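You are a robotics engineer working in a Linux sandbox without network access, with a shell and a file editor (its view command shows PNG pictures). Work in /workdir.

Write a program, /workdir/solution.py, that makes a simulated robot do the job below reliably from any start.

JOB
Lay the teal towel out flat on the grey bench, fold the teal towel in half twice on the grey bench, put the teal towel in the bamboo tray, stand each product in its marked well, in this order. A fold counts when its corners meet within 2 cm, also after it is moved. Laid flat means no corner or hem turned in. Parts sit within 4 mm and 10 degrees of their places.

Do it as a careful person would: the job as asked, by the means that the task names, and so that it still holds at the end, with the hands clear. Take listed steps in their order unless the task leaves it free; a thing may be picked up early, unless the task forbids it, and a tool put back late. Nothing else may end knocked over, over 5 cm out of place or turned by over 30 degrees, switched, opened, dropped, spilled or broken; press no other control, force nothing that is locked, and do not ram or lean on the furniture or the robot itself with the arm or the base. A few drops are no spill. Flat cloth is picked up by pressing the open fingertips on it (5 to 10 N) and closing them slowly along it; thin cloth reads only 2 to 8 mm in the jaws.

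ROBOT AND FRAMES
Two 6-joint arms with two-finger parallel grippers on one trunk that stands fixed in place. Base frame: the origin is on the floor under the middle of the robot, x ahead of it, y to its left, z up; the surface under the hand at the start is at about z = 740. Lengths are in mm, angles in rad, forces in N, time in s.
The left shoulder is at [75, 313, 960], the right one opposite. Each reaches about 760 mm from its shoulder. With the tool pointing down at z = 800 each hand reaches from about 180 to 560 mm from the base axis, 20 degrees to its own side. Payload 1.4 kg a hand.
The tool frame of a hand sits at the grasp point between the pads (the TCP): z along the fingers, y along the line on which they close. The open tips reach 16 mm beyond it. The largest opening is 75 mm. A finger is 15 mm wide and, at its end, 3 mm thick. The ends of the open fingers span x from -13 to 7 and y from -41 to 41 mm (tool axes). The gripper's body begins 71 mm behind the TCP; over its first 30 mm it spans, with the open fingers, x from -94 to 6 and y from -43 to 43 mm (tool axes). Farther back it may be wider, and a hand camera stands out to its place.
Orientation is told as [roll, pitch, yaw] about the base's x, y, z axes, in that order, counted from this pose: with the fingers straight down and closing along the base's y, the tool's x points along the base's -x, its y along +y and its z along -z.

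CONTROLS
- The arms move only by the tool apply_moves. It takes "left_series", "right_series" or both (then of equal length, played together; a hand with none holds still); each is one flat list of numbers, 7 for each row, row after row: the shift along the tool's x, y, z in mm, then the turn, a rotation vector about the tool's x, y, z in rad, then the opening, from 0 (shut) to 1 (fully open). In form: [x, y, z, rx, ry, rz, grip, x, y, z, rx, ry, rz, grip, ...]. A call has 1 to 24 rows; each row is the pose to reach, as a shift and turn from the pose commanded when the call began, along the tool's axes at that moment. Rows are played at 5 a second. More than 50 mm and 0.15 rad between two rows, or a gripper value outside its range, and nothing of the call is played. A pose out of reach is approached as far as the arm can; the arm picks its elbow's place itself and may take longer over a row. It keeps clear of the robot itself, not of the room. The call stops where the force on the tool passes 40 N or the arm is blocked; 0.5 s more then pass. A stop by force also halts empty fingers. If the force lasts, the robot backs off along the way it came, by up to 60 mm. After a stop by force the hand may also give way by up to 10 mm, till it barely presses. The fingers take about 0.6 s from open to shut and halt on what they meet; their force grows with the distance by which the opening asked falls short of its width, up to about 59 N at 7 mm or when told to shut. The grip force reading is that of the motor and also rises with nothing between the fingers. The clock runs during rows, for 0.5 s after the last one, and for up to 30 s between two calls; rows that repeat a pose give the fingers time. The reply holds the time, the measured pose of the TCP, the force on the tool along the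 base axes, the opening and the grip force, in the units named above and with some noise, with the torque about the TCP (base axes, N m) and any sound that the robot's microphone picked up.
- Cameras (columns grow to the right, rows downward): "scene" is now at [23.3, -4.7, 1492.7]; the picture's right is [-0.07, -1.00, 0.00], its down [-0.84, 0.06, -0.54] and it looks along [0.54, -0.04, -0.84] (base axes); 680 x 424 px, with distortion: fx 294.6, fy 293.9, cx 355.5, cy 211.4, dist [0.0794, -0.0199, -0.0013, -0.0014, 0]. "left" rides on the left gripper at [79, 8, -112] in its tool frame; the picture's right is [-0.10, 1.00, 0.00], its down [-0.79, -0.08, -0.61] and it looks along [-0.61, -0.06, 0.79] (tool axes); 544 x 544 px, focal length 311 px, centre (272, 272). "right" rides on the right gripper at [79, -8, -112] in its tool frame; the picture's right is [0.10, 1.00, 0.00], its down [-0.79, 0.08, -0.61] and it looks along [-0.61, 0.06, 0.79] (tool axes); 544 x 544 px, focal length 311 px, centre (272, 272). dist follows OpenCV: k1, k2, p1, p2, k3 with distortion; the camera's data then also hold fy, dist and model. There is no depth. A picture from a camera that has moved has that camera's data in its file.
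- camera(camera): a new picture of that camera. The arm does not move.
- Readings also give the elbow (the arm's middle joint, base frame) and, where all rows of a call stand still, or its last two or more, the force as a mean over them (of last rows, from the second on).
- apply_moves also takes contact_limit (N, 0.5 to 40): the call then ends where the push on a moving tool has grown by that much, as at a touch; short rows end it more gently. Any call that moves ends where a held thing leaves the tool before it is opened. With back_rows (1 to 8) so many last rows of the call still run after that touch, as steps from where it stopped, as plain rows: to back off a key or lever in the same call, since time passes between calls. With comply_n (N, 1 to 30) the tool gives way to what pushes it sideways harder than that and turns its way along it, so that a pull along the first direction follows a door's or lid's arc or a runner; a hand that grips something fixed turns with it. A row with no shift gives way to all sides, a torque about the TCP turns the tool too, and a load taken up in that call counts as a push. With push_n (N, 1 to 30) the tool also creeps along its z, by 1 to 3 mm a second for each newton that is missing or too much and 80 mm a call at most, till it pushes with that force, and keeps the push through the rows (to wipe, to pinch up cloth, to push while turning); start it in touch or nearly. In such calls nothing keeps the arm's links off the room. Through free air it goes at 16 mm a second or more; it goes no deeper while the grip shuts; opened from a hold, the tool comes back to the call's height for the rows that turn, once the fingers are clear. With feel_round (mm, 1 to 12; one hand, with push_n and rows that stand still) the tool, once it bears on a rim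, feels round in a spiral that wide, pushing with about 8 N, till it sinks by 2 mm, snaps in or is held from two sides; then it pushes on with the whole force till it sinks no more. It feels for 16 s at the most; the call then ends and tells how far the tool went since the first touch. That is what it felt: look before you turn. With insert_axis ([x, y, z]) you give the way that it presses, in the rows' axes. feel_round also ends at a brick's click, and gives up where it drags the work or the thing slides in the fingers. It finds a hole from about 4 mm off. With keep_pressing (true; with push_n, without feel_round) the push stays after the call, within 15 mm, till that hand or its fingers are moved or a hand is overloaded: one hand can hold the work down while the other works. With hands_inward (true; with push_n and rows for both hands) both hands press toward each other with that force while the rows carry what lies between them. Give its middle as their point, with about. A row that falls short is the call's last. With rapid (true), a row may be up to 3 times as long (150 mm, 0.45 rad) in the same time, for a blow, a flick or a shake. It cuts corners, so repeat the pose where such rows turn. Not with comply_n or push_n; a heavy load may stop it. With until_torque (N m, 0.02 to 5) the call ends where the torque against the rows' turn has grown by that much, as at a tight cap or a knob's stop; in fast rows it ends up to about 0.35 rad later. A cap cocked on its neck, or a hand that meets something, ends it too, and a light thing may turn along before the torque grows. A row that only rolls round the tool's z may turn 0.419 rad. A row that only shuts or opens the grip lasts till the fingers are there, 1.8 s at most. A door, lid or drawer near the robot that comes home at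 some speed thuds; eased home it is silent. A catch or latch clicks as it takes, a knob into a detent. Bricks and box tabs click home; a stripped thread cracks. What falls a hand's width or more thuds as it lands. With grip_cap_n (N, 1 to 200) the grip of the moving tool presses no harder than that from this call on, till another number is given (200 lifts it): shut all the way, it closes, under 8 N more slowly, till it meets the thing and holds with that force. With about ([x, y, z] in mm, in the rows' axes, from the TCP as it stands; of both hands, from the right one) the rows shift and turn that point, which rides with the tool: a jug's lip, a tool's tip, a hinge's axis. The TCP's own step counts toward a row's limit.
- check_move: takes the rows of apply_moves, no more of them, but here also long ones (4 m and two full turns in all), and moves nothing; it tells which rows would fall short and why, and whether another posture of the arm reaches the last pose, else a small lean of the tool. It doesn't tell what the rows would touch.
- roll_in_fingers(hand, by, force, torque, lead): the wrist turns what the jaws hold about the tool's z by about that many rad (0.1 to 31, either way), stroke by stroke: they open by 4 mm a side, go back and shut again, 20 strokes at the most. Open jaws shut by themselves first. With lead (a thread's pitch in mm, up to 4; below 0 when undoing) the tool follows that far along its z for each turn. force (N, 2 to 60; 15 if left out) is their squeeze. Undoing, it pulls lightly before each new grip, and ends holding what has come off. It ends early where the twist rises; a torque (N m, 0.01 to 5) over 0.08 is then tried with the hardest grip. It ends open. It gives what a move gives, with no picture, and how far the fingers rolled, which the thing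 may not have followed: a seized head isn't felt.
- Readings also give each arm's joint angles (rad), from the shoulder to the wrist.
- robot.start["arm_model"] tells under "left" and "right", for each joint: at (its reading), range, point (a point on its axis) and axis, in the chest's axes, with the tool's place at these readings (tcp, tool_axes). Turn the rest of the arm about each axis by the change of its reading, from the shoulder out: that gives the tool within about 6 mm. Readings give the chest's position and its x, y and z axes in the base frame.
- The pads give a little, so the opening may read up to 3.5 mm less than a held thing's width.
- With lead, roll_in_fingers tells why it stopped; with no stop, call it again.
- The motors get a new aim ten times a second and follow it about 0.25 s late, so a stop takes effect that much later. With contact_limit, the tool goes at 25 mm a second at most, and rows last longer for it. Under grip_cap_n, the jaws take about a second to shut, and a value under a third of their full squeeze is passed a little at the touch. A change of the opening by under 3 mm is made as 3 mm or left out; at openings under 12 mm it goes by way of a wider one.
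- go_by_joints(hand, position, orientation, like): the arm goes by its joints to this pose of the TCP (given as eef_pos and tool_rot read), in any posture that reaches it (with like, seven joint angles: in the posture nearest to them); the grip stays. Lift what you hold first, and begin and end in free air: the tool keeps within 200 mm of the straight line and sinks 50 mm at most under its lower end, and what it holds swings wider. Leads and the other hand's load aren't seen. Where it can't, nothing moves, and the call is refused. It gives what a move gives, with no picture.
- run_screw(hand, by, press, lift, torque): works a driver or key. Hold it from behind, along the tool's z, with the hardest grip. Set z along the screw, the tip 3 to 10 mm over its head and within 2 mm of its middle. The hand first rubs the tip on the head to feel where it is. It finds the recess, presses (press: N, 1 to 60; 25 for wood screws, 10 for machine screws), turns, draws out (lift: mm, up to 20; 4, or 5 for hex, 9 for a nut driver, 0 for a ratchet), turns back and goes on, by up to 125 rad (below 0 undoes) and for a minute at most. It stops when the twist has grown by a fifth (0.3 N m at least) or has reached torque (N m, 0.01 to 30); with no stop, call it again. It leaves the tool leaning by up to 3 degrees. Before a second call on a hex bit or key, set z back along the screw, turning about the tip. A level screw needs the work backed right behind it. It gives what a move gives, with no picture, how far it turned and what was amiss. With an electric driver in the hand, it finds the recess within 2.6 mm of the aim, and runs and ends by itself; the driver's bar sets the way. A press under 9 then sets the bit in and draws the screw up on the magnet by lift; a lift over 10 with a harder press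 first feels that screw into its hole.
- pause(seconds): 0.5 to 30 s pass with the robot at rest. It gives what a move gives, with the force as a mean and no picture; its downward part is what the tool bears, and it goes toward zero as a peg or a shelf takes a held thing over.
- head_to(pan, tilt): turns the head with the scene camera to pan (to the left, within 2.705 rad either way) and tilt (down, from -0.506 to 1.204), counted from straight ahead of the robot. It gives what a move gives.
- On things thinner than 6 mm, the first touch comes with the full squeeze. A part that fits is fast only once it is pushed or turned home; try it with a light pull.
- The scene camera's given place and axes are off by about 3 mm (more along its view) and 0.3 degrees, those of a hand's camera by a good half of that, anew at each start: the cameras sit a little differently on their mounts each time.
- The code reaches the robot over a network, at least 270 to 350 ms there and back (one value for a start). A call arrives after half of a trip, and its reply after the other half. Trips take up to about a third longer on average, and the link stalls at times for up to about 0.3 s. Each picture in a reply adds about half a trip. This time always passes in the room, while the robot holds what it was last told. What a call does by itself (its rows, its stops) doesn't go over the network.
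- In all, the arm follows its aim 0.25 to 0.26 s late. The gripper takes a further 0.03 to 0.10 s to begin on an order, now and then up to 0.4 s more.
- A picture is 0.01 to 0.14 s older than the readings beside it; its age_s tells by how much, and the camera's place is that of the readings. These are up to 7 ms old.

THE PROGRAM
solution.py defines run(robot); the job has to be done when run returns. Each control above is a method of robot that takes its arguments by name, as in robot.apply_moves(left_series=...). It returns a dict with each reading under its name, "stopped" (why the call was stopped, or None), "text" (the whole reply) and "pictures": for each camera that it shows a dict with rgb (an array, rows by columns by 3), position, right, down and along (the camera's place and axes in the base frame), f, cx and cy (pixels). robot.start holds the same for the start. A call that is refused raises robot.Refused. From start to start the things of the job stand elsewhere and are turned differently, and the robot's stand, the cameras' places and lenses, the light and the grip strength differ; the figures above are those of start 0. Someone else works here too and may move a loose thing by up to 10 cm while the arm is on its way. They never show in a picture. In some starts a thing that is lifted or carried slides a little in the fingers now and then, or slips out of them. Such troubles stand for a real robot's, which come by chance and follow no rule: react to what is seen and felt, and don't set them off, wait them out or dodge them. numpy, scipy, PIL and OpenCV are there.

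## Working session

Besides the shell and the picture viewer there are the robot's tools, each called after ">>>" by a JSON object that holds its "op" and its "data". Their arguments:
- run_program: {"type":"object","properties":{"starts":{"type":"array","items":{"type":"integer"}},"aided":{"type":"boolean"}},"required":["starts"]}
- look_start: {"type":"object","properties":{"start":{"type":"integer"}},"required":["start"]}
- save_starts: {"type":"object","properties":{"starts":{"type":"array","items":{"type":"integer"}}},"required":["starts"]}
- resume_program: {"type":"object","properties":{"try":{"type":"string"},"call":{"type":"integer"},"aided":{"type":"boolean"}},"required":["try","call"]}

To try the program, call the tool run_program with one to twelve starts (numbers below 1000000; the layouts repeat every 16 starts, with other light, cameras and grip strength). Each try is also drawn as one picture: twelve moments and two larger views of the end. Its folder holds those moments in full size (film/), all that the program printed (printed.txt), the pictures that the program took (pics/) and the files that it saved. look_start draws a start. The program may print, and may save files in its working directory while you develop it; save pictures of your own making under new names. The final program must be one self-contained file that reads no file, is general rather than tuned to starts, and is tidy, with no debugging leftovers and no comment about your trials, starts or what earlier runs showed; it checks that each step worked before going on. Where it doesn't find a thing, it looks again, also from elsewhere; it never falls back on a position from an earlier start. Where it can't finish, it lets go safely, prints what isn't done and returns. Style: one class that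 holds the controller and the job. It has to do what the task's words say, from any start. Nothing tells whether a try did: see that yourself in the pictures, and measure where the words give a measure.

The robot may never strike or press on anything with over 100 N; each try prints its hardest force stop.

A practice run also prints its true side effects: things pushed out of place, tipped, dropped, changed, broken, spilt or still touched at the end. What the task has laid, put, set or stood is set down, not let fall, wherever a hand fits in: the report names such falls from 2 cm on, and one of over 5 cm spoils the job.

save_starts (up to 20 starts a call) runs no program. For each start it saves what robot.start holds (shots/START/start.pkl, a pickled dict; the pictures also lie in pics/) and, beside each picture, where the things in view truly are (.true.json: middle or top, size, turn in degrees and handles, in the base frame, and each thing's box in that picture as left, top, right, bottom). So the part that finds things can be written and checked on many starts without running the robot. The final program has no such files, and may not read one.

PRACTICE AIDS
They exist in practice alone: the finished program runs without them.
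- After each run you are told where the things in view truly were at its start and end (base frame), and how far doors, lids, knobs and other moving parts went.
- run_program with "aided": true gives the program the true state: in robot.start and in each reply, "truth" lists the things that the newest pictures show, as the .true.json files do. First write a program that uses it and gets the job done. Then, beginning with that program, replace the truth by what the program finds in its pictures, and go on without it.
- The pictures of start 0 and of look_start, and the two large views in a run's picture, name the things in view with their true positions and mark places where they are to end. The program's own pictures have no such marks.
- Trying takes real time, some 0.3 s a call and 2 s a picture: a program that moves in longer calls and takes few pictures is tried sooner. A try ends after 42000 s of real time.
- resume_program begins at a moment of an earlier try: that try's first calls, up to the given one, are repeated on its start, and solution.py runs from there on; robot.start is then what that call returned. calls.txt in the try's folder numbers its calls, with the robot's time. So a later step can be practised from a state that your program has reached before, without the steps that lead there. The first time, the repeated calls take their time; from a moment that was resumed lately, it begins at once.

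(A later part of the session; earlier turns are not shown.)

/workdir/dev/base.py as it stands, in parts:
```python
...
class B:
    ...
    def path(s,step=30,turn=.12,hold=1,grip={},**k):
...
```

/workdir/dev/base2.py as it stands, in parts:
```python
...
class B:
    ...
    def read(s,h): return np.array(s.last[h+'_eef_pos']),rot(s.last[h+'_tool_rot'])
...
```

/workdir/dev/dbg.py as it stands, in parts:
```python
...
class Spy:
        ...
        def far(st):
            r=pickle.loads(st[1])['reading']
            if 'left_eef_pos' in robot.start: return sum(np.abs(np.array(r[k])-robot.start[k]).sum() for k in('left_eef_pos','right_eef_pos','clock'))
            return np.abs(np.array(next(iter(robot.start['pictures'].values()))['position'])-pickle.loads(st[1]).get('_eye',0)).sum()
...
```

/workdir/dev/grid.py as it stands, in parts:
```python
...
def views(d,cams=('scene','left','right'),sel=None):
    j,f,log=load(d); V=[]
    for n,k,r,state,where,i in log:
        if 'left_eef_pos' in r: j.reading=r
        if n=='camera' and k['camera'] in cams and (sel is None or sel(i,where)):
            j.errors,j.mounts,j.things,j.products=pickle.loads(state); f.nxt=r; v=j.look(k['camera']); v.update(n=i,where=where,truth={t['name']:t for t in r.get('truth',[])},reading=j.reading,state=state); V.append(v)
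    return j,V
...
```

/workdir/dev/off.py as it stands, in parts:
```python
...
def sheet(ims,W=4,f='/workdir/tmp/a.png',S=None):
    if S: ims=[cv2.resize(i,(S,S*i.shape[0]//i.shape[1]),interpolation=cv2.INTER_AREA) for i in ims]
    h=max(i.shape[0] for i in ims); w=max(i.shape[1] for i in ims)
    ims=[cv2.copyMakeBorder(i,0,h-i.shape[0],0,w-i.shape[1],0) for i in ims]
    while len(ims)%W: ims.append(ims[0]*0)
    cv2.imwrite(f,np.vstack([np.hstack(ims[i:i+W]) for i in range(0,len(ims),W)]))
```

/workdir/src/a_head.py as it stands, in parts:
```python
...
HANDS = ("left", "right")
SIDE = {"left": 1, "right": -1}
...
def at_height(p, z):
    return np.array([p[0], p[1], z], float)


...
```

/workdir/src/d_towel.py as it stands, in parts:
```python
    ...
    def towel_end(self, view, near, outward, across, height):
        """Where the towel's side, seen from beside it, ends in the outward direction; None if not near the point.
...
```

```bash
cd /workdir; cat > tmp/dec.py <<'E'
import glob,re,sys,numpy as np
np.set_printoptions(suppress=True,precision=1,linewidth=200)
num=lambda s:np.array([float(x) for x in re.findall(r'-?\d+\.?\d*',s)])
F=[]
for d in sorted(sum((glob.glob(f'runs/{p}_*') for p in sys.argv[1:]),[])):
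    L=open(d+'/out.txt').read().split('\n'); cur=None; lastflat=True
    for l in L:
        if l.startswith('FLAT'): lastflat=True
        if 'cam right look/take_edge/fold ' in l and cur is None and '[[' in l:
            cur=dict(d=d[5:],layers=1 if lastflat else 2,c0=num(l[l.index('[['):l.index(']]')]).reshape(4,3),looks=[],W={'left':[],'right':[]},gap={'left':[],'right':[]},tips={'left':[],'right':[]},n=int(l.split()[0]))
        if cur is None: continue
        if 'cam right look/fold/' in l and '[[' in l: cur['looks'].append(num(l[l.index('[['):l.index(']]')]).reshape(4,3))
        if l.startswith('W '): v=num(l); cur['W'][l.split()[1]].append((len(cur['looks']),v))
        if 'carry/drape/fold' in l:
            h='left' if ' l tips' in l else 'right'; cur['gap'][h].append(float(l.split()[-1])); cur['tips'][h].append(num(l[l.index('tips'):])[:3])
        if 'cam scene' in l:
            if '[[' in l and len(cur['looks'])==3:
                cur['end']=num(l[l.index('[['):l.index(']]')]).reshape(4,3); F.append(cur); lastflat=False
            cur=None
def order(f):
    c=f['c0']; far=np.argsort(c[:,0])[2:]; near=np.argsort(c[:,0])[:2]
    if f['layers']==1:
        return near[c[near,1].argmin()],far[c[far,1].argmin()],far[c[far,1].argmax()],near[c[near,1].argmax()]
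    return near[c[near,2].argmin()],near[c[near,2].argmax()],far[c[far,2].argmax()],far[c[far,2].argmin()]
if __name__=='__main__':
  R={'right':[],'left':[]}
  for f in F:
    A,B,C,D=order(f); k=f['looks'][-1]; e=f['end']
    if f['layers']==1:
        for h,(b,t) in (('right',(A,B)),('left',(D,C))):
            if not f['W'][h] or f['W'][h][-1][0]!=3 or f['gap'][h][-1]<0.5: continue
            w=f['W'][h][-1][1]; te=w[3]
            R[h].append([te,k[t,0]-k[b,0]-te,e[t,0]-k[t,0],e[b,0]-k[b,0],e[t,0]-e[b,0],k[b,0]-f['looks'][1][b,0],f['gap'][h][-1]])
  print('fold1: tips-end, residual(hem+vision), top moves, bottom moves, final, dragged in last step, gap')
  for h in R:
    X=np.array(R[h]); X=X[abs(X[:,4])<30]; print(h,len(X),X.mean(0),X.std(0)); print('  corr with final',np.corrcoef(X.T)[4].round(2).tolist())
  X=[]
  for f in F:
    A,B,C,D=order(f); k=f['looks'][-1]; e=f['end']
    if f['layers']==2 and f['W']['left'] and f['W']['left'][-1][0]==3 and f['W']['right']:
        te=f['W']['left'][-1][1][3]; tr=f['W']['right'][-1][1][3]; b=min(k[A,0],k[B,0]); eb=min(e[A,0],e[B,0]); c0=f['c0']
        row=[te,tr,k[C,0]-b-te,k[D,0]-b-te,e[C,0]-k[C,0],e[D,0]-k[D,0],eb-b,e[C,0]-eb,e[D,0]-eb,c0[D,0]-c0[C,0],f['gap']['left'][0],f['gap']['left'][-1],f['gap']['right'][-1]]
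        X.append(row); print(f['d'],' '.join('%5.1f'%v for v in row))
  X=np.array(X); print('te tr resC resD mvC mvD mvB finC finD D-C0 gap0 gap gapR'); print(X.mean(0)); print(X.std(0))
E
python3 tmp/dec.py 070 071 076 082
```

```text
fold1: tips-end, residual(hem+vision), top moves, bottom moves, final, dragged in last step, gap
right 45 [ 33.5   0.9 -34.1  -0.5   0.8  -5.9   4.3] [6.9 7.8 7.5 1.2 6.2 3.8 0.6]
  corr with final [0.17, -0.04, 0.7, -0.09, 1.0, 0.02, -0.1]
left 46 [ 36.7  -4.9 -37.3  -0.7  -4.9   1.4   4.1] [4.  5.8 8.3 2.  7.7 3.5 0.7]
  corr with final [0.26, 0.16, 0.65, -0.14, 1.0, -0.12, -0.37]
070_start144  28.0  34.0 -13.0  -3.0 -22.0 -12.0   1.0  -8.0  12.0  11.0   6.5   4.8   6.2
070_start146  35.0  33.0 -11.0   4.0 -19.0 -15.0  -3.0   8.0  27.0   6.0   4.8   4.4   4.4
070_start147  31.0  34.0  -8.0  13.0 -27.0  -8.0  -1.0  -3.0  37.0   8.0   4.3   3.9   6.2
070_start148  31.0  38.0 -23.0  -4.0 -10.0 -17.0   2.0  -4.0   8.0   8.0   6.8   6.6   5.4
070_start150  40.0  40.0 -10.0  -3.0 -34.0 -28.0  -2.0  -2.0  11.0  11.0   6.2   4.6   4.3
070_start151  31.0  29.0 -18.0  -6.0 -27.0 -18.0  -1.0 -13.0   8.0  13.0   4.4   4.4   7.5
070_start152  23.0  31.0 -11.0  -3.0 -17.0  -9.0   1.0  -6.0  10.0   8.0   4.2   3.8   6.4
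070_start153  36.0  35.0 -12.0  -6.0 -18.0 -17.0  -3.0   9.0  16.0  15.0   6.4   6.4   4.4
070_start155  35.0  35.0 -18.0  -2.0   1.0  -8.0   0.0  18.0  25.0  16.0   3.8   3.5   4.3
071_start160  27.0  32.0  -8.0  -1.0 -20.0 -19.0  -4.0   3.0  11.0  11.0   7.4   7.0   6.6
071_start163  25.0  34.0  -2.0   7.0 -36.0 -26.0  -1.0 -12.0   7.0  12.0   7.0   6.4   7.5
071_start164  25.0  42.0 -10.0  -5.0 -10.0  -1.0   6.0  -1.0  13.0  12.0   4.1   3.8   6.0
071_start166  30.0  35.0 -13.0  -2.0 -14.0 -19.0   6.0  -3.0   3.0  18.0   5.0   4.2   6.0
071_start171  32.0  33.0 -17.0  -8.0 -20.0 -17.0  -3.0  -2.0  10.0  11.0   6.6   6.1   4.8
071_start172  25.0  32.0 -16.0  -7.0 -29.0 -26.0 -18.0  -2.0  10.0  15.0   6.8   6.5   6.1
071_start173  31.0  36.0   3.0   8.0 -39.0   1.0  -1.0  -4.0  41.0   7.0   4.3   4.3   4.7
076_start174  24.0  29.0  -9.0  -2.0 -44.0 -20.0  -6.0 -23.0   8.0  10.0   4.0   3.6   6.1
076_start174  28.0  30.0 -14.0  -1.0 -20.0 -14.0   0.0  -6.0  13.0   5.0   5.4   5.4   7.6
076_start175  26.0  33.0 -11.0  -2.0 -24.0 -16.0  -1.0  -8.0   9.0   7.0   6.5   6.2   6.2
076_start176  34.0  35.0 -10.0   6.0 -19.0 -25.0  -5.0  10.0  20.0  14.0   6.1   4.6   4.6
076_start177  30.0  26.0 -12.0  -1.0 -25.0 -23.0   0.0  -7.0   6.0  12.0   6.8   6.8   6.1
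076_start178  28.0  37.0   3.0   4.0 -27.0  -8.0  -1.0   5.0  25.0  13.0   5.9   5.5   4.3
076_start179  31.0  45.0 -10.0   2.0 -19.0 -13.0  -1.0   3.0  21.0  11.0   3.9   3.9   4.7
076_start180  27.0  33.0  -5.0  -2.0 -32.0 -24.0   1.0 -11.0   0.0  13.0   4.3   4.3   4.6
076_start181  27.0  42.0  -6.0  12.0  -8.0  -7.0  -7.0  20.0  39.0   9.0   4.4   2.4   6.4
076_start182  35.0  38.0  -8.0   1.0 -27.0 -27.0   0.0   0.0   9.0  17.0   6.1   4.0   4.2
076_start184  27.0  32.0  -6.0  -3.0 -26.0 -13.0  -1.0  -4.0  12.0   5.0   3.9   3.9   7.0
076_start184  23.0  28.0  -9.0   3.0 -16.0  -7.0  -1.0  -1.0  20.0  12.0   4.0   3.4   5.0
082_start186  33.0  29.0  -9.0   0.0 -18.0 -11.0  -1.0   7.0  23.0   8.0   6.1   6.1   3.9
082_start188  15.0  36.0  -4.0  -4.0 -29.0  -1.0 -15.0  -3.0  25.0   9.0   4.0   3.0   7.5
082_start190  31.0  33.0   2.0  14.0 -35.0 -12.0 -11.0   9.0  44.0  10.0   3.5   3.5   4.3
082_start192  30.0  25.0 -10.0   2.0 -39.0 -22.0  -5.0 -14.0  15.0  12.0   4.0   4.0   6.5
082_start193  34.0  29.0 -10.0   5.0 -28.0 -23.0  -9.0   5.0  25.0   5.0   6.6   4.5   6.8
082_start194  33.0  34.0  -8.0   5.0 -25.0 -16.0  -5.0   5.0  27.0   3.0   4.8   4.8   5.0
082_start196  33.0  29.0  -8.0  -1.0 -19.0  -9.0  -1.0   7.0  24.0   5.0   6.2   6.2   5.1
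082_start197  26.0  30.0 -14.0  -3.0 -34.0 -31.0   2.0 -24.0 -10.0  11.0   6.2   4.5   4.5
te tr resC resD mvC mvD mvB finC finD D-C0 gap0 gap gapR
[ 29.4  33.5  -9.6   0.5 -23.8 -15.6  -2.4  -1.4  16.8  10.4   5.3   4.8   5.6]
[ 4.7  4.4  5.5  5.4  9.4  7.9  4.8  9.5 11.6  3.6  1.2  1.2  1.1]
```

```bash
cd /workdir; ls runs/*/log.pkl | sed 's/runs.//;s/_start/:/;s/.log.pkl//' | awk -F: '{a[$1]=a[$1]" "$2} END{for(k in a) print k":"a[k]}' | sort | tail -32; cat dev/grid.py; cat tmp/pv.py
```

```text
042: 32 33 35
043: 28 31 32 33 35 45
044: 28 31 32 33 35 45
045: 49 50 51 52 53 59
046: 48 49 50 52 59
047: 52
048: 52
049: 52
050: 52
051: 52
052: 52
053: 52
054: 52
055: 52
056: 55 58 61
061: 10 12 2 3 4 6 7 8 9
064: 80 81 83 84 87 89 92 93
065: 68
066: 68
067: 105
068: 113 115 118 123 124 125
069: 137
071: 161 162 167 168 170
072: 150
073: 153
074: 150
075: 153
077: 178
078: 181
079: 184
080: 184
081: 184
"grid.py RUN what[,what] : rectified scene pictures of all starts of a run; what = index into the scene views"
exec(open('/workdir/dev/off.py').read())
def load(d):
    st,log=pickle.load(open(d+'/log.pkl','rb')); f=Fake(st); j=Job(Fake({"head pan, tilt":[0,1],**next(q[2] for q in log if "left_eef_pos" in q[2])})); j.robot=f
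    if 'left_eef_pos' in st: j.reading=st
    return j,f,log
def views(d,cams=('scene','left','right'),sel=None):
    j,f,log=load(d); V=[]
    for n,k,r,state,where,i in log:
        if 'left_eef_pos' in r: j.reading=r
        if n=='camera' and k['camera'] in cams and (sel is None or sel(i,where)):
            j.errors,j.mounts,j.things,j.products=pickle.loads(state); f.nxt=r; v=j.look(k['camera']); v.update(n=i,where=where,truth={t['name']:t for t in r.get('truth',[])},reading=j.reading,state=state); V.append(v)
    return j,V
def level(v,box=(160,620,-290,170),lane=0,k=1.):
    g=ground(box[0],box[1],box[2]+lane,box[3]+lane,744,k); im=(sample(v['rgb'],project(v,g))[...,::-1]*190).clip(0,255).astype('u1'); im=np.rot90(im.transpose(1,0,2),2).copy()
    px=lambda q:(int(im.shape[1]-1-(q[1]-g[0,0,1])/k),int(im.shape[0]-1-(q[0]-g[0,0,0])/k))
    for q in v['truth'].get('teal towel',{}).get('own_corners',[]): cv2.circle(im,px(q),3,(0,0,255),-1)
    return im,px
if __name__=='__main__':
    ims=[]; idx=[int(a) for a in sys.argv[2].split(',')]
    for d in sorted(glob.glob(f'/workdir/runs/{sys.argv[1]}*')):
        j,V=views(d,('scene',))
        for i in idx:
            if -len(V)<=i<len(V):
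                v=V[i]; t=v['truth'].get('teal towel'); y=t['centre'][1]+60 if t else 0; im,_=level(v,lane=y)
                cv2.putText(im,f"{d.split('start')[1]} #{v['n']} {t and t['lies_open']}",(4,22),0,.8,(0,0,0),2); ims.append(im)
    sheet(ims,int(sys.argv[3]) if len(sys.argv)>3 else 4,S=int(sys.argv[4]) if len(sys.argv)>4 else 300)
exec(open('/workdir/dev/off.py').read())
ims=[]
for r in sys.argv[1:]:
  for x in sorted(glob.glob(f'/workdir/runs/{r}*/pics/*.png')):
    im=cv2.imread(x)
    if 'scene' in x: im=cv2.resize(im[130:330,250:450],(544,544),interpolation=cv2.INTER_CUBIC)
    ims.append(im)
sheet(ims,4,S=400)
```

```bash
cd /workdir; cat dev/off.py; cat > tmp/jaw.py <<'E'
import sys
src=open('/workdir/dev/grid.py').read().split("if __name__")[0]; exec(src)
ims=[]
for d in sorted(glob.glob('/workdir/runs/071*')+glob.glob('/workdir/runs/069*')+glob.glob('/workdir/runs/068*')):
    import os
    if not os.path.exists(d+'/log.pkl'): continue
    j,V=views(d,('left','right'),lambda i,w:w[:2]==['look','fold'])
    print(d,[v['n'] for v in V])
    if len(V)>=6 and len(ims)<12:
        for v in V[:6:2]:
            ims.append((v['rgb'][...,::-1]*190).clip(0,255).astype('u1'))
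sheet(ims,3,S=450)
E
python3 tmp/jaw.py
```

```text
"offline access to logged pictures"
import pickle,sys,glob,time,os
import numpy as np
np.set_printoptions(suppress=True,linewidth=200,precision=2)
exec(''.join(open(f).read() for f in sorted(glob.glob('/workdir/src/*.py'))))
class Fake:
    def __init__(s,st): s.start=st
    def camera(s,camera): return s.nxt
def views_of(run,job=None):
    st,log=pickle.load(open(f'/workdir/runs/{run}/log.pkl','rb')); f=Fake(st); j=job or Job(f if 'left_eef_pos' in st else Fake(next(q[2] for q in log if 'left_eef_pos' in q[2]))); j.robot=f; V=[]; T={}
    for i,(n,k,r,*_) in enumerate(log):
        if 'left_eef_pos' in r: j.reading=r
        if n=='camera':
            f.nxt=r; v=j.look(k['camera']); v['n']=i+1; v['truth']={t['name']:t for t in r.get('truth',[])}; V.append(v); T.update(v['truth'])
    return j,V,T
def show(v,k=1):
    im=(v['rgb'][...,::-1]*190).clip(0,255).astype('u1')
    return cv2.resize(im,None,fx=k,fy=k,interpolation=cv2.INTER_CUBIC) if k!=1 else im.copy()
def sheet(ims,W=4,f='/workdir/tmp/a.png',S=None):
    if S: ims=[cv2.resize(i,(S,S*i.shape[0]//i.shape[1]),interpolation=cv2.INTER_AREA) for i in ims]
    h=max(i.shape[0] for i in ims); w=max(i.shape[1] for i in ims)
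    ims=[cv2.copyMakeBorder(i,0,h-i.shape[0],0,w-i.shape[1],0) for i in ims]
    while len(ims)%W: ims.append(ims[0]*0)
    cv2.imwrite(f,np.vstack([np.hstack(ims[i:i+W]) for i in range(0,len(ims),W)]))
/workdir/runs/068_start113 []
/workdir/runs/068_start115 [51, 52, 54, 55, 57, 58]
/workdir/runs/068_start118 [73, 74, 76, 77, 79, 80]
/workdir/runs/068_start123 [51, 52, 54, 55, 57, 58]
/workdir/runs/068_start124 [51, 52, 54, 55, 57, 58, 83, 84, 86, 87, 89, 90]
/workdir/runs/068_start125 [44, 45, 47, 48, 50, 51, 77, 78, 80, 81, 83, 84]
/workdir/runs/069_start137 []
/workdir/runs/071_start161 []
/workdir/runs/071_start162 [52, 53, 55, 56, 58, 59]
/workdir/runs/071_start167 [54, 55, 57, 58, 60, 61]
/workdir/runs/071_start168 []
/workdir/runs/071_start170 [52, 53, 55, 56, 58, 59]
```

View /workdir/tmp/a.png

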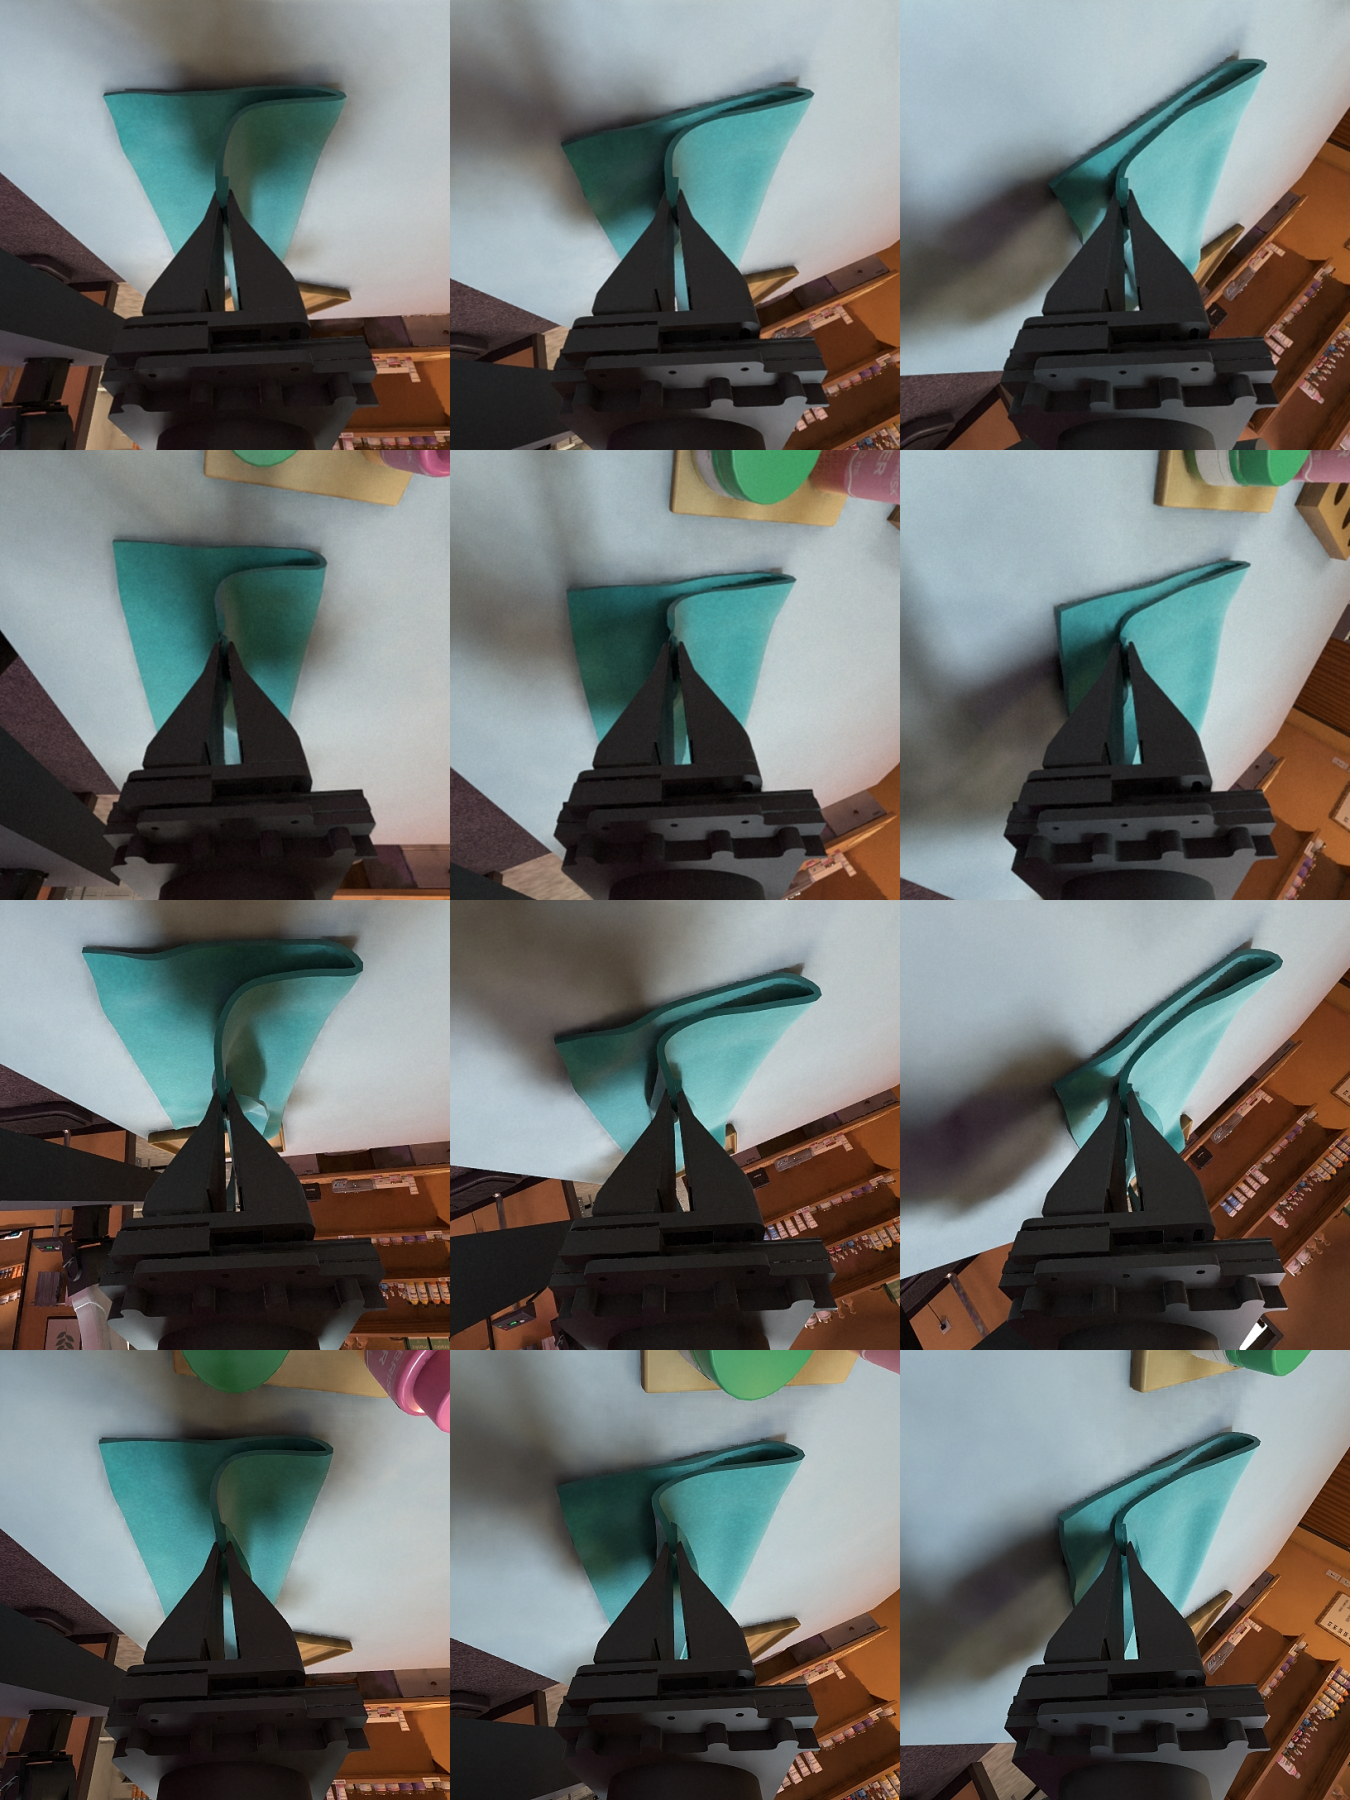

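```bash
cd /workdir; cat > tmp/jaw2.py <<'E'
import sys
src=open('/workdir/dev/grid.py').read().split("if __name__")[0]; exec(src)
rows=[]
for d in sorted(glob.glob('/workdir/runs/06*')+glob.glob('/workdir/runs/07*')+glob.glob('/workdir/runs/08[01]*')):
    if not os.path.exists(d+'/log.pkl'): continue
    j,V=views(d,('left','right','scene'),lambda i,w:w[:2]==['look','fold'] or w[1]=='overlook')
    i=0
    while i<len(V):
        if V[i]['camera']=='scene': i+=1; continue
        k=i
        while k<len(V) and V[k]['camera']!='scene': k+=1
        G=V[i:k]; i=k
        if k==len(V) or 'teal towel' not in V[k]['truth']: continue
        e=np.array(V[k]['truth']['teal towel']['own_corners']); lo=V[k]['truth']['teal towel']['lies_open']; layers=1 if lo>0.4 else 2
        for hand in HANDS:
            out=[]
            for v in G:
                if v['camera']!=hand or 'teal towel' not in v['truth']: continue
                c=np.array(v['truth']['teal towel']['own_corners']); Q=np.array(v['truth']['teal towel']['corners'])
                if not out:
                    low=np.argsort(c[:,2]); 
                    if layers==1: b=low[:2][(c[low[:2],1]*SIDE[hand]).argmax()]; t=low[2:][(c[low[2:],1]*SIDE[hand]).argmax()]; fin=[e[t,0]-e[b,0]]
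                    else: fin=np.sort(e[low[2:],0])-e[low[:2],0].min()
                Q=Q[np.argsort(Q[:,1]*SIDE[hand])[2:]]; Q=Q[np.argsort(Q[:,0])]
                al=np.array([-1.,0,0]); ac=np.array([0,-SIDE[hand],0.])
                n=j.towel_end(v,at_height(Q[0],744),al,ac,4.5*layers); f=j.towel_end(v,at_height(Q[1],744),-al,ac,4+7*layers)
                out.append(np.nan if n is None or f is None else np.linalg.norm(f-n))
            print(d[-12:],layers,hand[0],np.round(out,1),fin); rows.append((d,layers,hand,out,fin))
pickle.dump(rows,open('/workdir/tmp/jaw.pkl','wb'))
E
python3 tmp/jaw2.py
```

```text
/061_start10 1 l [144.6 140.8 164.7] [np.float64(-29.0)]
/061_start10 1 r [154.8 149.    nan] [np.float64(11.0)]
/061_start10 2 l [179.9 177.8   nan] [16. 19.]
/061_start10 2 r [160.5 143.8 127.3] [16. 19.]
/061_start12 1 l [162.8 152.9 152.6] [np.float64(-3.0)]
/061_start12 1 r [173.9 162.2 151.4] [np.float64(15.0)]
/061_start12 2 l [nan nan nan] [9. 9.]
/061_start12 2 r [145.8 125.7   nan] [9. 9.]
s/061_start2 1 l [149.5 153.2   nan] [np.float64(-11.0)]
s/061_start2 1 r [175.3 174.8 167.2] [np.float64(30.0)]
s/061_start2 2 l [155.  158.3 161.8] [17. 24.]
s/061_start2 2 r [161.5 158.4   nan] [17. 24.]
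s/061_start3 1 l [155.1] [np.float64(-11.0)]
s/061_start3 1 r [156.6] [np.float64(11.0)]
s/061_start3 1 l [ 47.8  86.5 116.4] [np.float64(-4.0)]
s/061_start3 1 r [ 88.7 122.6 108.7] [np.float64(-26.0)]
s/061_start4 1 l [155.9 149.7 160. ] [np.float64(-14.0)]
s/061_start4 1 r [157.2 154.7   nan] [np.float64(8.0)]
s/061_start4 2 l [172.4 165.2   nan] [4. 6.]
s/061_start4 2 r [154.3 148.5 141. ] [4. 6.]
s/061_start6 1 l [156.5 147.8 157. ] [np.float64(-17.0)]
s/061_start6 1 r [154.  160.1   nan] [np.float64(13.0)]
s/061_start6 2 l [  nan 165.7] [-1. 70.]
s/061_start6 2 r [  nan 117.9] [-1. 70.]
s/061_start7 1 l [156.6 158.4 175.1] [np.float64(-8.0)]
s/061_start7 1 r [158.4 151.4 141. ] [np.float64(10.0)]
s/061_start7 2 l [177.1 170.5 173. ] [10. 11.]
s/061_start7 2 r [157.9 148.6 144. ] [10. 11.]
s/061_start8 1 l [155.  145.3 148.9] [np.float64(-22.0)]
s/061_start8 1 r [158.3 153.1 138. ] [np.float64(13.0)]
s/061_start8 2 l [186.3 173.  148.7] [15. 23.]
s/061_start8 2 r [156.6   nan   nan] [15. 23.]
s/061_start9 1 l [154.5 155.6 170.6] [np.float64(-2.0)]
s/061_start9 1 r [155.1 159.9 154.9] [np.float64(36.0)]
s/061_start9 1 l [ 77.8 107.  117.2] [np.float64(63.0)]
s/061_start9 1 r [113.4 135.4 120. ] [np.float64(-28.0)]
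068_start115 1 l [156.  155.3 149.2] [np.float64(-7.0)]
068_start115 1 r [157.9 154.2 161.7] [np.float64(5.0)]
068_start118 1 l [149.  159.7 169.3] [np.float64(-3.0)]
068_start118 1 r [162.6 153.  146.9] [np.float64(21.0)]
068_start123 1 l [148.  146.5 144.4] [np.float64(-2.0)]
068_start123 1 r [171.4 167.7   nan] [np.float64(-5.0)]
068_start124 1 l [151.6 153.9 155.7] [np.float64(-7.0)]
068_start124 1 r [161.  149.2 148. ] [np.float64(17.0)]
068_start124 2 l [186.1 176.6   nan] [ 19. 142.]
068_start124 2 r [156.6   nan   nan] [ 19. 142.]
068_start125 1 l [159.3 157.3 151.1] [np.float64(7.0)]
068_start125 1 r [155.5 152.4 152.7] [np.float64(-3.0)]
068_start125 2 l [153.6 153.1 137.2] [-22.   0.]
068_start125 2 r [146.7 147.3 165.9] [-22.   0.]
071_start162 1 l [156.2 156.1 142.4] [np.float64(-2.0)]
071_start162 1 r [153.  151.5 153.4] [np.float64(2.0)]
071_start167 1 l [157.6 157.2 169.6] [np.float64(54.0)]
071_start167 1 r [156.1 148.9 141.9] [np.float64(55.0)]
071_start170 1 l [141.2 145.7 151.2] [np.float64(79.0)]
071_start170 1 r [157.5 152.7 147.8] [np.float64(51.0)]Traceback (most recent call last):
  File "/workdir/tmp/jaw2.py", line 6, in <module>
    j,V=views(d,('left','right','scene'),lambda i,w:w[:2]==['look','fold'] or w[1]=='overlook')
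        ~~~~~^^^^^^^^^^^^^^^^^^^^^^^^^^^^^^^^^^^^^^^^^^^^^^^^^^^^^^^^^^^^^^^^^^^^^^^^^^^^^^^^^^
  File "<string>", line 8, in views
  File "<string>", line 4, in load
StopIteration
```

```bash
cd /workdir; cat > tmp/jaw.py <<'E'
import sys
src=open('/workdir/dev/grid.py').read().split("if __name__")[0]; exec(src)
ims=[]
for d in sorted(glob.glob('/workdir/runs/071*')+glob.glob('/workdir/runs/068*')):
    if not os.path.exists(d+'/log.pkl'): continue
    j,V=views(d,('left','right'),lambda i,w:w[:2]==['look','fold'])
    for k in range(0,len(V),6):
        for v in V[k+2:k+4]:
            im=cv2.resize((v['rgb'][170:300,215:330,::-1]**.7*230).clip(0,255).astype('u1'),None,fx=2,fy=2,interpolation=cv2.INTER_CUBIC)
            cv2.putText(im,f"{d[-3:]} f{k//6+1}{v['camera'][0]} {v['reading'][v['camera']+'_finger_gap']}",(4,18),0,.6,(0,0,255),2); ims.append(im)
sheet(ims,6)
E
python3 tmp/jaw.py
```

```text
(no output)
```

View /workdir/tmp/a.png

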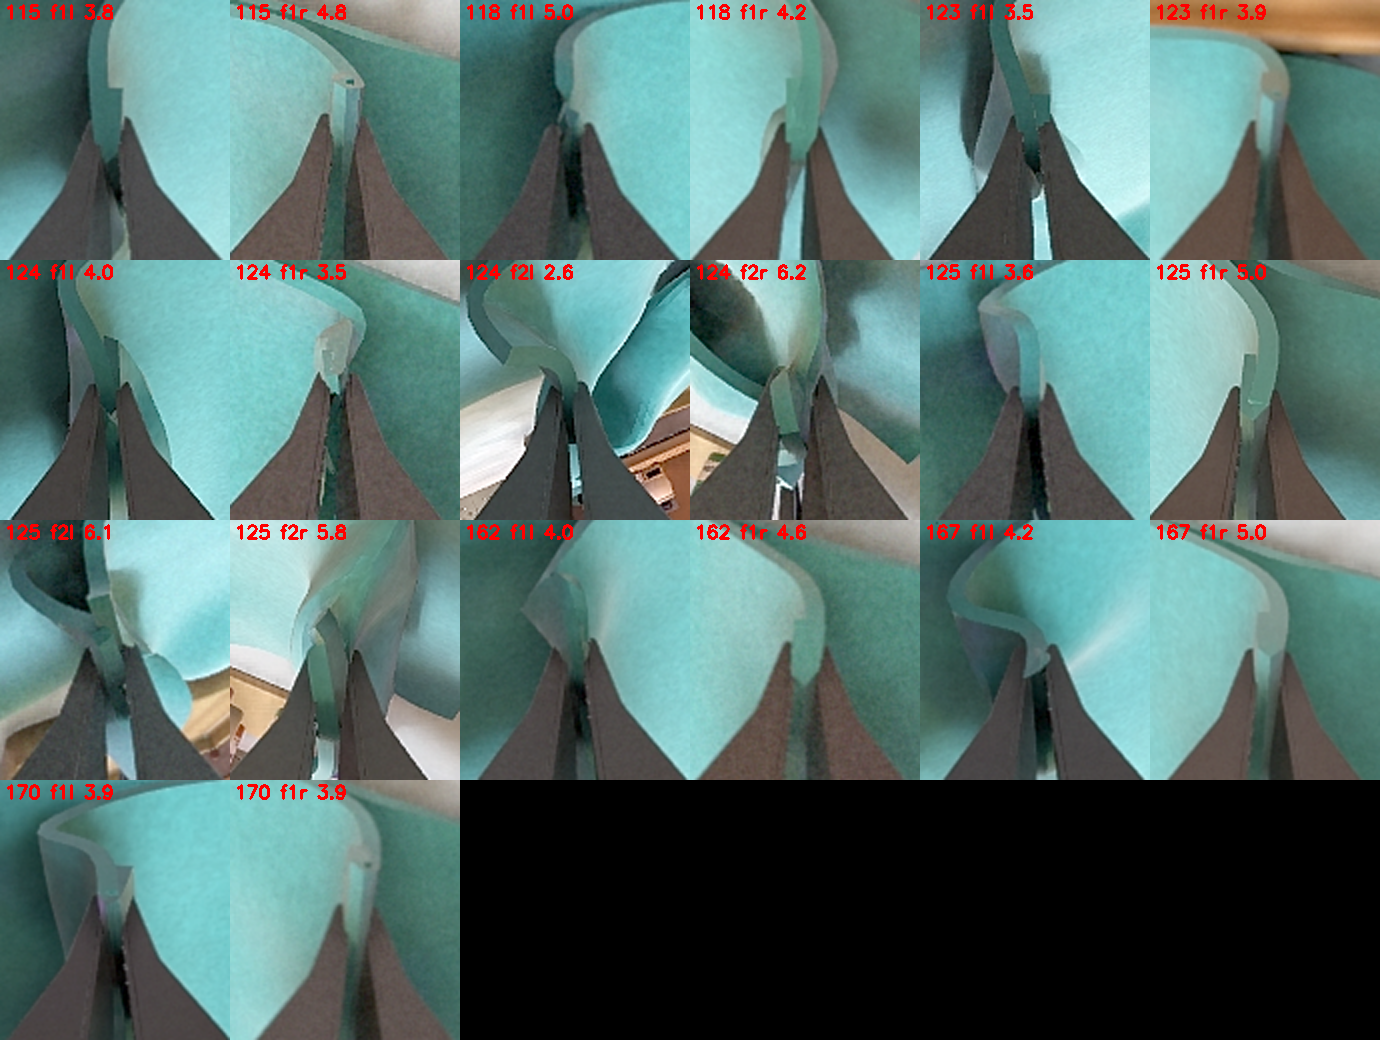

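```bash
cd /workdir; python3 - <<'E'
s=open('tmp/dec.py').read()
s=s.replace("        if 'cam scene' in l:","""        if 'pinch/take_edge/fold' in l:
            h='left' if ' l tips' in l else 'right'; cur['pinch'+h]=num(l[l.index('tips'):])
        if 'press/pinch/take_edge' in l:
            h='left' if ' l tips' in l else 'right'; cur['press'+h]=num(l[l.index('tips'):]); cur['np'+h]=cur.get('np'+h,0)+.5
        if 'cam scene' in l:""")
open('tmp/dec.py','w').write(s)
E
cat > tmp/dec2.py <<'E'
__name__='x'; exec(open('tmp/dec.py').read())
for h in ('right','left'):
  X=[]
  for f in F:
    A,B,C,D=order(f); k=f['looks'][-1]; e=f['end']
    if f['layers']==1:
        b,t=(A,B) if h=='right' else (D,C)
        if not f['W'][h] or f['W'][h][-1][0]!=3 or f['gap'][h][-1]<0.5 or abs(e[t,0]-e[b,0])>30: continue
        te=f['W'][h][-1][1][3]; k0=f['looks'][0]; w0=f['W'][h][0][1]
        row=[e[t,0]-e[b,0],e[t,0]-e[b,0]-te,f['pinch'+h][3],f['press'+h][3],f['c0'][t,0]-f['pinch'+h][0],f['c0'][t,0]-f['press'+h][0],np.linalg.norm(f['c0'][t]-f['c0'][b]),k0[t,2]-w0[5]-744,k[b,0]-f['looks'][0][b,0],f['gap'][h][-1],f['np'+h],k[b,0]-f['W'][h][-1][1][0],k0[b,0]-w0[0],k0[b,0]-f['c0'][b,0]]
        X.append(row)
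        if '-v' in sys.argv: print(f['d'],' '.join('%5.1f'%v for v in row))
  X=np.array(X); print(h,'final need errx presserr far-tips far-press L cornerz drag gap n vis3 vis1 drawn'); print(X.mean(0)); print(X.std(0)); print(np.corrcoef(X.T)[:2].round(2).tolist())
E
python3 tmp/dec2.py 070 071 076 082
```

```text
right final need errx presserr far-tips far-press L cornerz drag gap n vis3 vis1 drawn
[  0.8 -32.7  11.6   1.9  24.   16.  311.9   1.6  -6.6   4.3   1.1   2.3   0.9  59.9]
[ 6.2  8.5  2.5  1.7  4.3  4.3  2.7  5.3  4.7  0.6  0.3  7.3  3.2 12.7]
[[1.0, 0.6, -0.17, 0.18, 0.07, -0.1, 0.17, 0.37, 0.09, -0.1, -0.05, -0.0, -0.07, -0.05], [0.6, 1.0, -0.07, 0.39, 0.13, -0.08, -0.06, 0.14, 0.51, -0.25, 0.01, -0.58, 0.05, -0.14]]
left final need errx presserr far-tips far-press L cornerz drag gap n vis3 vis1 drawn
[ -4.9 -41.6  12.2   2.   26.5  19.1 312.   -0.8   1.6   4.1   1.    7.    5.3  73.2]
[ 7.7  7.7  2.9  1.6  6.1  5.1  4.6  6.1  3.6  0.7  0.2  5.   4.2 13.4]
[[1.0, 0.86, 0.07, 0.11, -0.16, -0.19, 0.27, 0.22, -0.1, -0.37, 0.07, -0.16, -0.13, -0.13], [0.86, 1.0, 0.12, 0.08, -0.21, -0.22, 0.22, 0.04, 0.15, -0.24, 0.14, -0.22, -0.17, -0.26]]
```

```bash
cd /workdir; for s in 082_start193 082_start197 082_start189 076_start179 076_start176 071_start168; do echo $s; grep -B1 '^FLAT' runs/$s/out.txt | grep -v '^--' | sed 's/cam scene look.overlook.lay_flat//; s/, /,/g; s/\.0//g' | paste - - | awk '{ for(i=1;i<=NF;i++) if($i=="FLAT" && $(i+1)>0.7) print}' | cut -c1-190; done
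```

```text
082_start193
34  [[241,-182,761],[533,-177,743],[534,135,743],[233,101,743]] 763 0.92	FLAT 0.913 [286. 310. 301. 284.] [[251,-183],[238,100]]
41  [[222,-186,762],[527,-182,743],[534,133,743],[218,113,744]] 762 0.97	FLAT 0.961 [300. 312. 314. 300.] [[232,-188],[224,112]]
48  [[216,-187,761],[522,-185,743],[533,130,743],[215,117,744]] 761 0.98	FLAT 0.971 [302. 311. 316. 304.] [[225,-188],[221,116]]
61  [[258,-199,761],[559,-200,743],[558,111,743],[248,105,744]] 761 0.96	FLAT 0.965 [293. 307. 308. 303.] [[269,-199],[253,104]]
68  [[219,-194,760],[526,-210,743],[544,106,743],[226,112,745]] 760 1	FLAT 0.99 [302. 312. 315. 306.] [[228,-195],[231,111]]
75  [[209,-193,752],[521,-210,743],[540,105,743],[223,116,744]] 752 1	FLAT 109 [310. 313. 315. 309.] [[216,-194],[228,114]]
186  [[248,116,743],[556,105,746],[554,-198,750],[256,-194,762]] 762 0.97	FLAT 0.986 [299. 300. 309. 309.] [[262,-196],[252,113]]
193  [[225,113,743],[541,109,743],[538,-206,748],[231,-195,762]] 762 1	FLAT 119 [307. 311. 314. 310.] [[238,-198],[230,111]]
200  [[223,115,743],[538,107,743],[531,-208,748],[223,-193,762]] 762 1	FLAT 12 [307. 312. 315. 310.] [[229,-197],[227,114]]
213  [[249,114,743],[558,112,743],[562,-198,743],[260,-196,762]] 762 1	FLAT 1 [299. 307. 308. 311.] [[265,-198],[253,112]]
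220  [[224,114,743],[540,107,743],[535,-209,743],[226,-196,762]] 762 1	FLAT 122 [306. 311. 315. 311.] [[232,-198],[229,112]]
227  [[221,115,743],[538,107,743],[532,-209,743],[223,-194,762]] 762 1	FLAT 124 [307. 312. 315. 310.] [[228,-197],[226,114]]
240  [[248,118,743],[559,112,743],[558,-198,743],[253,-192,762]] 762 0.99	FLAT 104 [302. 308. 309. 310.] [[259,-194],[253,116]]
247  [[225,116,743],[541,110,743],[536,-205,743],[227,-195,762]] 762 1	FLAT 128 [306. 311. 315. 312.] [[234,-198],[230,114]]
254  [[222,118,743],[538,109,743],[532,-207,743],[223,-193,762]] 762 1	FLAT 129 [306. 313. 316. 312.] [[229,-196],[226,116]]
082_start197
34  [[241,-197,752],[547,-169,743],[526,142,744],[249,88,743]] 763 0.91	FLAT 0.898 [301. 305. 284. 280.] [[247,-196],[246,84]]
41  [[223,-207,749],[535,-182,743],[521,130,747],[214,99,745]] 755 0.98	FLAT 0.96 [307. 307. 307. 304.] [[229,-205],[215,98]]
171  [[256,-244,744],[245,65,751],[551,77,743],[515,-178,743]] 761 0.97	FLAT 0.967 [281. 289. 300. 306.] [[261,-241],[249,65]]
178  [[224,-229,744],[231,81,752],[546,72,743],[499,-184,743]] 761 0.99	FLAT 0.981 [312. 269. 309. 308.] [[228,-226],[236,81]]
185  [[220,-227,745],[227,86,752],[541,75,743],[499,-184,743]] 762 0.98	FLAT 0.984 [319. 269. 308. 310.] [[224,-224],[231,86]]
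198  [[249,-214,743],[260,92,743],[563,80,743],[543,-213,743]] 751 1	FLAT 0.977 [295. 308. 300. 302.] [[253,-211],[263,91]]
205  [[225,-215,743],[238,94,743],[552,78,743],[523,-215,743]] 749 1	FLAT 0.988 [298. 310. 309. 306.] [[229,-212],[241,93]]
212  [[221,-217,743],[230,96,743],[543,81,743],[517,-210,743]] 750 1	FLAT 0.989 [295. 308. 309. 310.] [[225,-214],[233,95]]
225  [[246,-225,743],[248,94,743],[557,89,743],[541,-189,743]] 754 0.99	FLAT 0.978 [313. 280. 304. 313.] [[249,-221],[250,92]]
232  [[226,-219,743],[232,93,743],[549,92,743],[524,-202,743]] 749 1	FLAT 102 [311. 293. 313. 308.] [[230,-216],[234,92]]
082_start189
34  [[239,-72,753],[514,-80,743],[537,233,743],[234,210,743]] 763 0.91	FLAT 0.894 [270. 309. 300. 279.] [[238,-70],[232,209]]
41  [[223,-86,746],[519,-81,743],[537,233,743],[221,219,744]] 760 0.99	FLAT 0.968 [293. 308. 312. 302.] [[221,-84],[219,218]]
48  [[222,-88,746],[519,-81,743],[537,232,743],[220,222,744]] 760 0.99	FLAT 0.977 [294. 308. 312. 307.] [[220,-87],[218,220]]
61  [[245,-107,746],[556,-89,743],[549,214,751],[239,209,744]] 752 0.99	FLAT 0.984 [308. 298. 309. 312.] [[242,-105],[237,207]]
68  [[224,-97,747],[539,-102,743],[542,214,750],[226,215,744]] 750 1	FLAT 109 [311. 311. 315. 309.] [[222,-96],[224,213]]
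076_start179
34  [[243,-239,752],[531,-204,743],[514,109,743],[240,41,743]] 767 0.87	FLAT 0.849 [284. 305. 282. 275.] [[240,-236],[232,39]]
41  [[227,-252,747],[534,-209,743],[508,100,743],[219,61,744]] 759 0.96	FLAT 0.941 [304. 303. 291. 307.] [[222,-249],[211,58]]
48  [[226,-253,747],[534,-209,743],[508,100,743],[215,59,744]] 758 0.97	FLAT 0.947 [304. 303. 294. 308.] [[223,-251],[208,57]]
74  [[227,-253,747],[534,-209,743],[508,100,743],[215,59,744]] 758 0.97	FLAT 0.948 [304. 303. 294. 308.] [[223,-251],[208,57]]
81  [[226,-253,747],[534,-209,743],[508,100,743],[213,59,744]] 757 0.97	FLAT 0.949 [304. 302. 296. 307.] [[223,-251],[206,56]]
88  [[226,-253,747],[534,-209,743],[508,100,743],[211,59,745]] 756 0.97	FLAT 0.952 [305. 303. 297. 307.] [[222,-250],[205,57]]
117  [[226,-253,747],[534,-209,743],[508,100,743],[211,59,745]] 756 0.97	FLAT 0.952 [305. 302. 297. 307.] [[223,-250],[205,56]]
124  [[226,-253,747],[534,-209,743],[508,100,743],[210,59,746]] 755 0.97	FLAT 0.953 [305. 302. 298. 307.] [[222,-250],[204,56]]
131  [[225,-254,747],[532,-211,743],[508,98,743],[209,59,746]] 754 0.97	FLAT 0.956 [304. 304. 297. 310.] [[221,-252],[203,57]]
076_start176
36  [[233,-191,750],[490,-197,743],[499,114,743],[233,104,748]] 760 0.88	FLAT 0.881 [275. 316. 282. 291.] [[239,-189],[239,102]]
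43  [[214,-203,747],[485,-201,743],[478,111,743],[213,105,745]] 759 0.92	FLAT 0.907 [285. 315. 284. 304.] [[219,-201],[218,103]]
50  [[212,-206,746],[484,-202,743],[478,110,743],[210,104,745]] 759 0.92	FLAT 0.915 [285. 313. 287. 306.] [[217,-205],[215,102]]
63  [[271,-210,748],[517,-198,743],[529,94,743],[311,71,743]] 764 0.84	FLAT 0.869 [277. 303. 243. 307.] [[275,-208],[311,96]]
70  [[231,-218,747],[500,-186,743],[465,121,743],[220,69,743]] 762 0.93	FLAT 0.919 [285. 313. 266. 308.] [[235,-216],[220,92]]
77  [[220,-219,747],[491,-189,743],[468,121,743],[213,74,743]] 763 0.93	FLAT 0.925 [287. 313. 272. 312.] [[224,-217],[213,95]]
140  [[530,82,743],[511,-230,743],[199,-211,747],[222,98,753]] 753 1	FLAT 0.983 [307. 306. 304. 308.] [[203,-210],[228,97]]
071_start168
39  [[236,-184,753],[534,-141,743],[506,151,772],[234,97,743]] 773 0.84	FLAT 0.828 [293. 293. 296. 278.] [True,True,True,True] [[240,-181],[232,96]]
46  [[226,-205,750],[531,-152,743],[510,139,770],[214,101,744]] 772 0.91	FLAT 0.909 [303. 292. 314. 303.] [True,True,True,True] [[228,-203],[214,99]]
53  [[217,-209,748],[524,-162,743],[508,131,769],[210,103,746]] 770 0.93	FLAT 0.924 [305. 294. 312. 308.] [True,True,True,True] [[219,-207],[210,102]]
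66  [[281,-206,743],[552,-203,744],[563,98,743],[261,106,745]] 762 0.92	FLAT 0.901 [283. 299. 296. 308.] [True,True,True,True] [[264,-204],[260,104]]
73  [[244,-216,743],[519,-219,743],[539,89,743],[225,94,744]] 761 0.95	FLAT 0.935 [286. 306. 310. 305.] [True,True,True,True] [[227,-213],[225,92]]
80  [[236,-216,743],[510,-224,743],[536,85,743],[220,93,743]] 761 0.95	FLAT 0.941 [287. 305. 310. 305.] [True,True,True,True] [[218,-212],[221,93]]
93  [[278,-204,743],[524,-229,743],[571,84,743],[259,105,743]] 761 0.92	FLAT 0.897 [261. 310. 309. 305.] [True,True,True,True] [[260,-199],[259,106]]
100  [[243,-216,743],[515,-224,743],[537,90,743],[221,91,743]] 760 0.94	FLAT 0.929 [286. 310. 309. 304.] [True,True,True,True] [[226,-211],[222,93]]
107  [[238,-217,743],[512,-224,743],[533,89,743],[217,92,743]] 760 0.95	FLAT 0.94 [289. 308. 310. 306.] [True,True,True,True] [[221,-212],[219,94]]
120  [[247,-225,743],[559,-211,743],[550,95,746],[247,92,745]] 753 0.99	FLAT 0.977 [305. 300. 300. 311.] [True,True,True,True] [[249,-220],[247,90]]
```

```bash
cd /workdir; cat > tmp/reg.py <<'E'
import glob,re,sys,numpy as np
np.set_printoptions(suppress=True,precision=2,linewidth=200)
X=[];Y=[];T=[];S=[];F1=[]
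for d in sorted(sum((glob.glob(f'runs/{p}_*') for p in sys.argv[1:]),[])):
    t=open(d+'/printed.txt').read()
    for part in t.split('f1 ')[1:]:
        f1=np.array(eval(re.match(r'\[\[.*?\]\]',part)[0])).ravel(); F1.append(f1)
        m=re.findall(r'(TRAY\[.*?\])? (\[\[[^ ]*?\],\[[^ ]*?\],\[[^ ]*?\]\])',part)
        if not m: continue
        def v(s): B,C,D=np.array(eval(s)); return np.r_[B,C-D,(C+D-B)/2]
        y=v(m[0][1])
        if y[2]<35: X.append(f1);Y.append(y)
        if '071' not in d:
          for a,b in zip(m,m[1:]): (T if b[0] else S).append(np.r_[v(a[1]),v(b[1])-v(a[1])])
X,Y,T,S,F1=map(np.array,(X,Y,T,S,F1)); ok=abs(F1).max(1)<40; print('f1',len(F1),ok.sum(),F1[ok].mean(0),F1[ok].std(0)); print(len(X),'f2 B-A C-D flap',Y.mean(0),Y.std(0))
A=np.c_[X-X.mean(0)]; W=np.linalg.lstsq(A,Y-Y.mean(0),rcond=None)[0]; print(W); print('res',(Y-Y.mean(0)-A@W).std(0))
for n,Z in(('stroke',S),('tray',T)):
    if len(Z): print(n,len(Z),Z[:,:6].mean(0),'change',Z[:,6:].mean(0),Z[:,6:].std(0))
E
python3 tmp/reg.py 069 070 071 076
```

```text
f1 47 45 [  6.64  -0.84 -11.38   5.4 ] [3.18 5.76 6.82 7.17]
38 f2 B-A C-D flap [ 6.47  1.89 14.66  2.92 -4.7  -2.36] [2.92 4.38 6.47 6.31 7.54 5.12]
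[[ 0.86 -0.11  0.05  0.37 -0.8  -0.06]
 [-0.11  0.74  0.48 -0.04  0.49  0.09]
 [-0.06 -0.01 -0.62 -0.16 -0.21 -0.  ]
 [ 0.02  0.05 -0.29  0.58  0.17  0.11]]
res [1.18 1.57 5.26 4.05 6.49 5.03]
stroke 82 [ 4.32 -1.01  9.39 -0.28 -3.33 -1.01] change [-0.59 -1.3  -2.59 -1.76  2.18  0.64] [6.32 8.85 6.57 6.43 5.79 7.84]
tray 16 [ 6.81  1.88 12.56  0.81  0.25  0.41] change [-0.94  0.25  4.75  0.81  0.16  1.84] [3.38 1.2  4.04 3.66 5.29 2.49]
```

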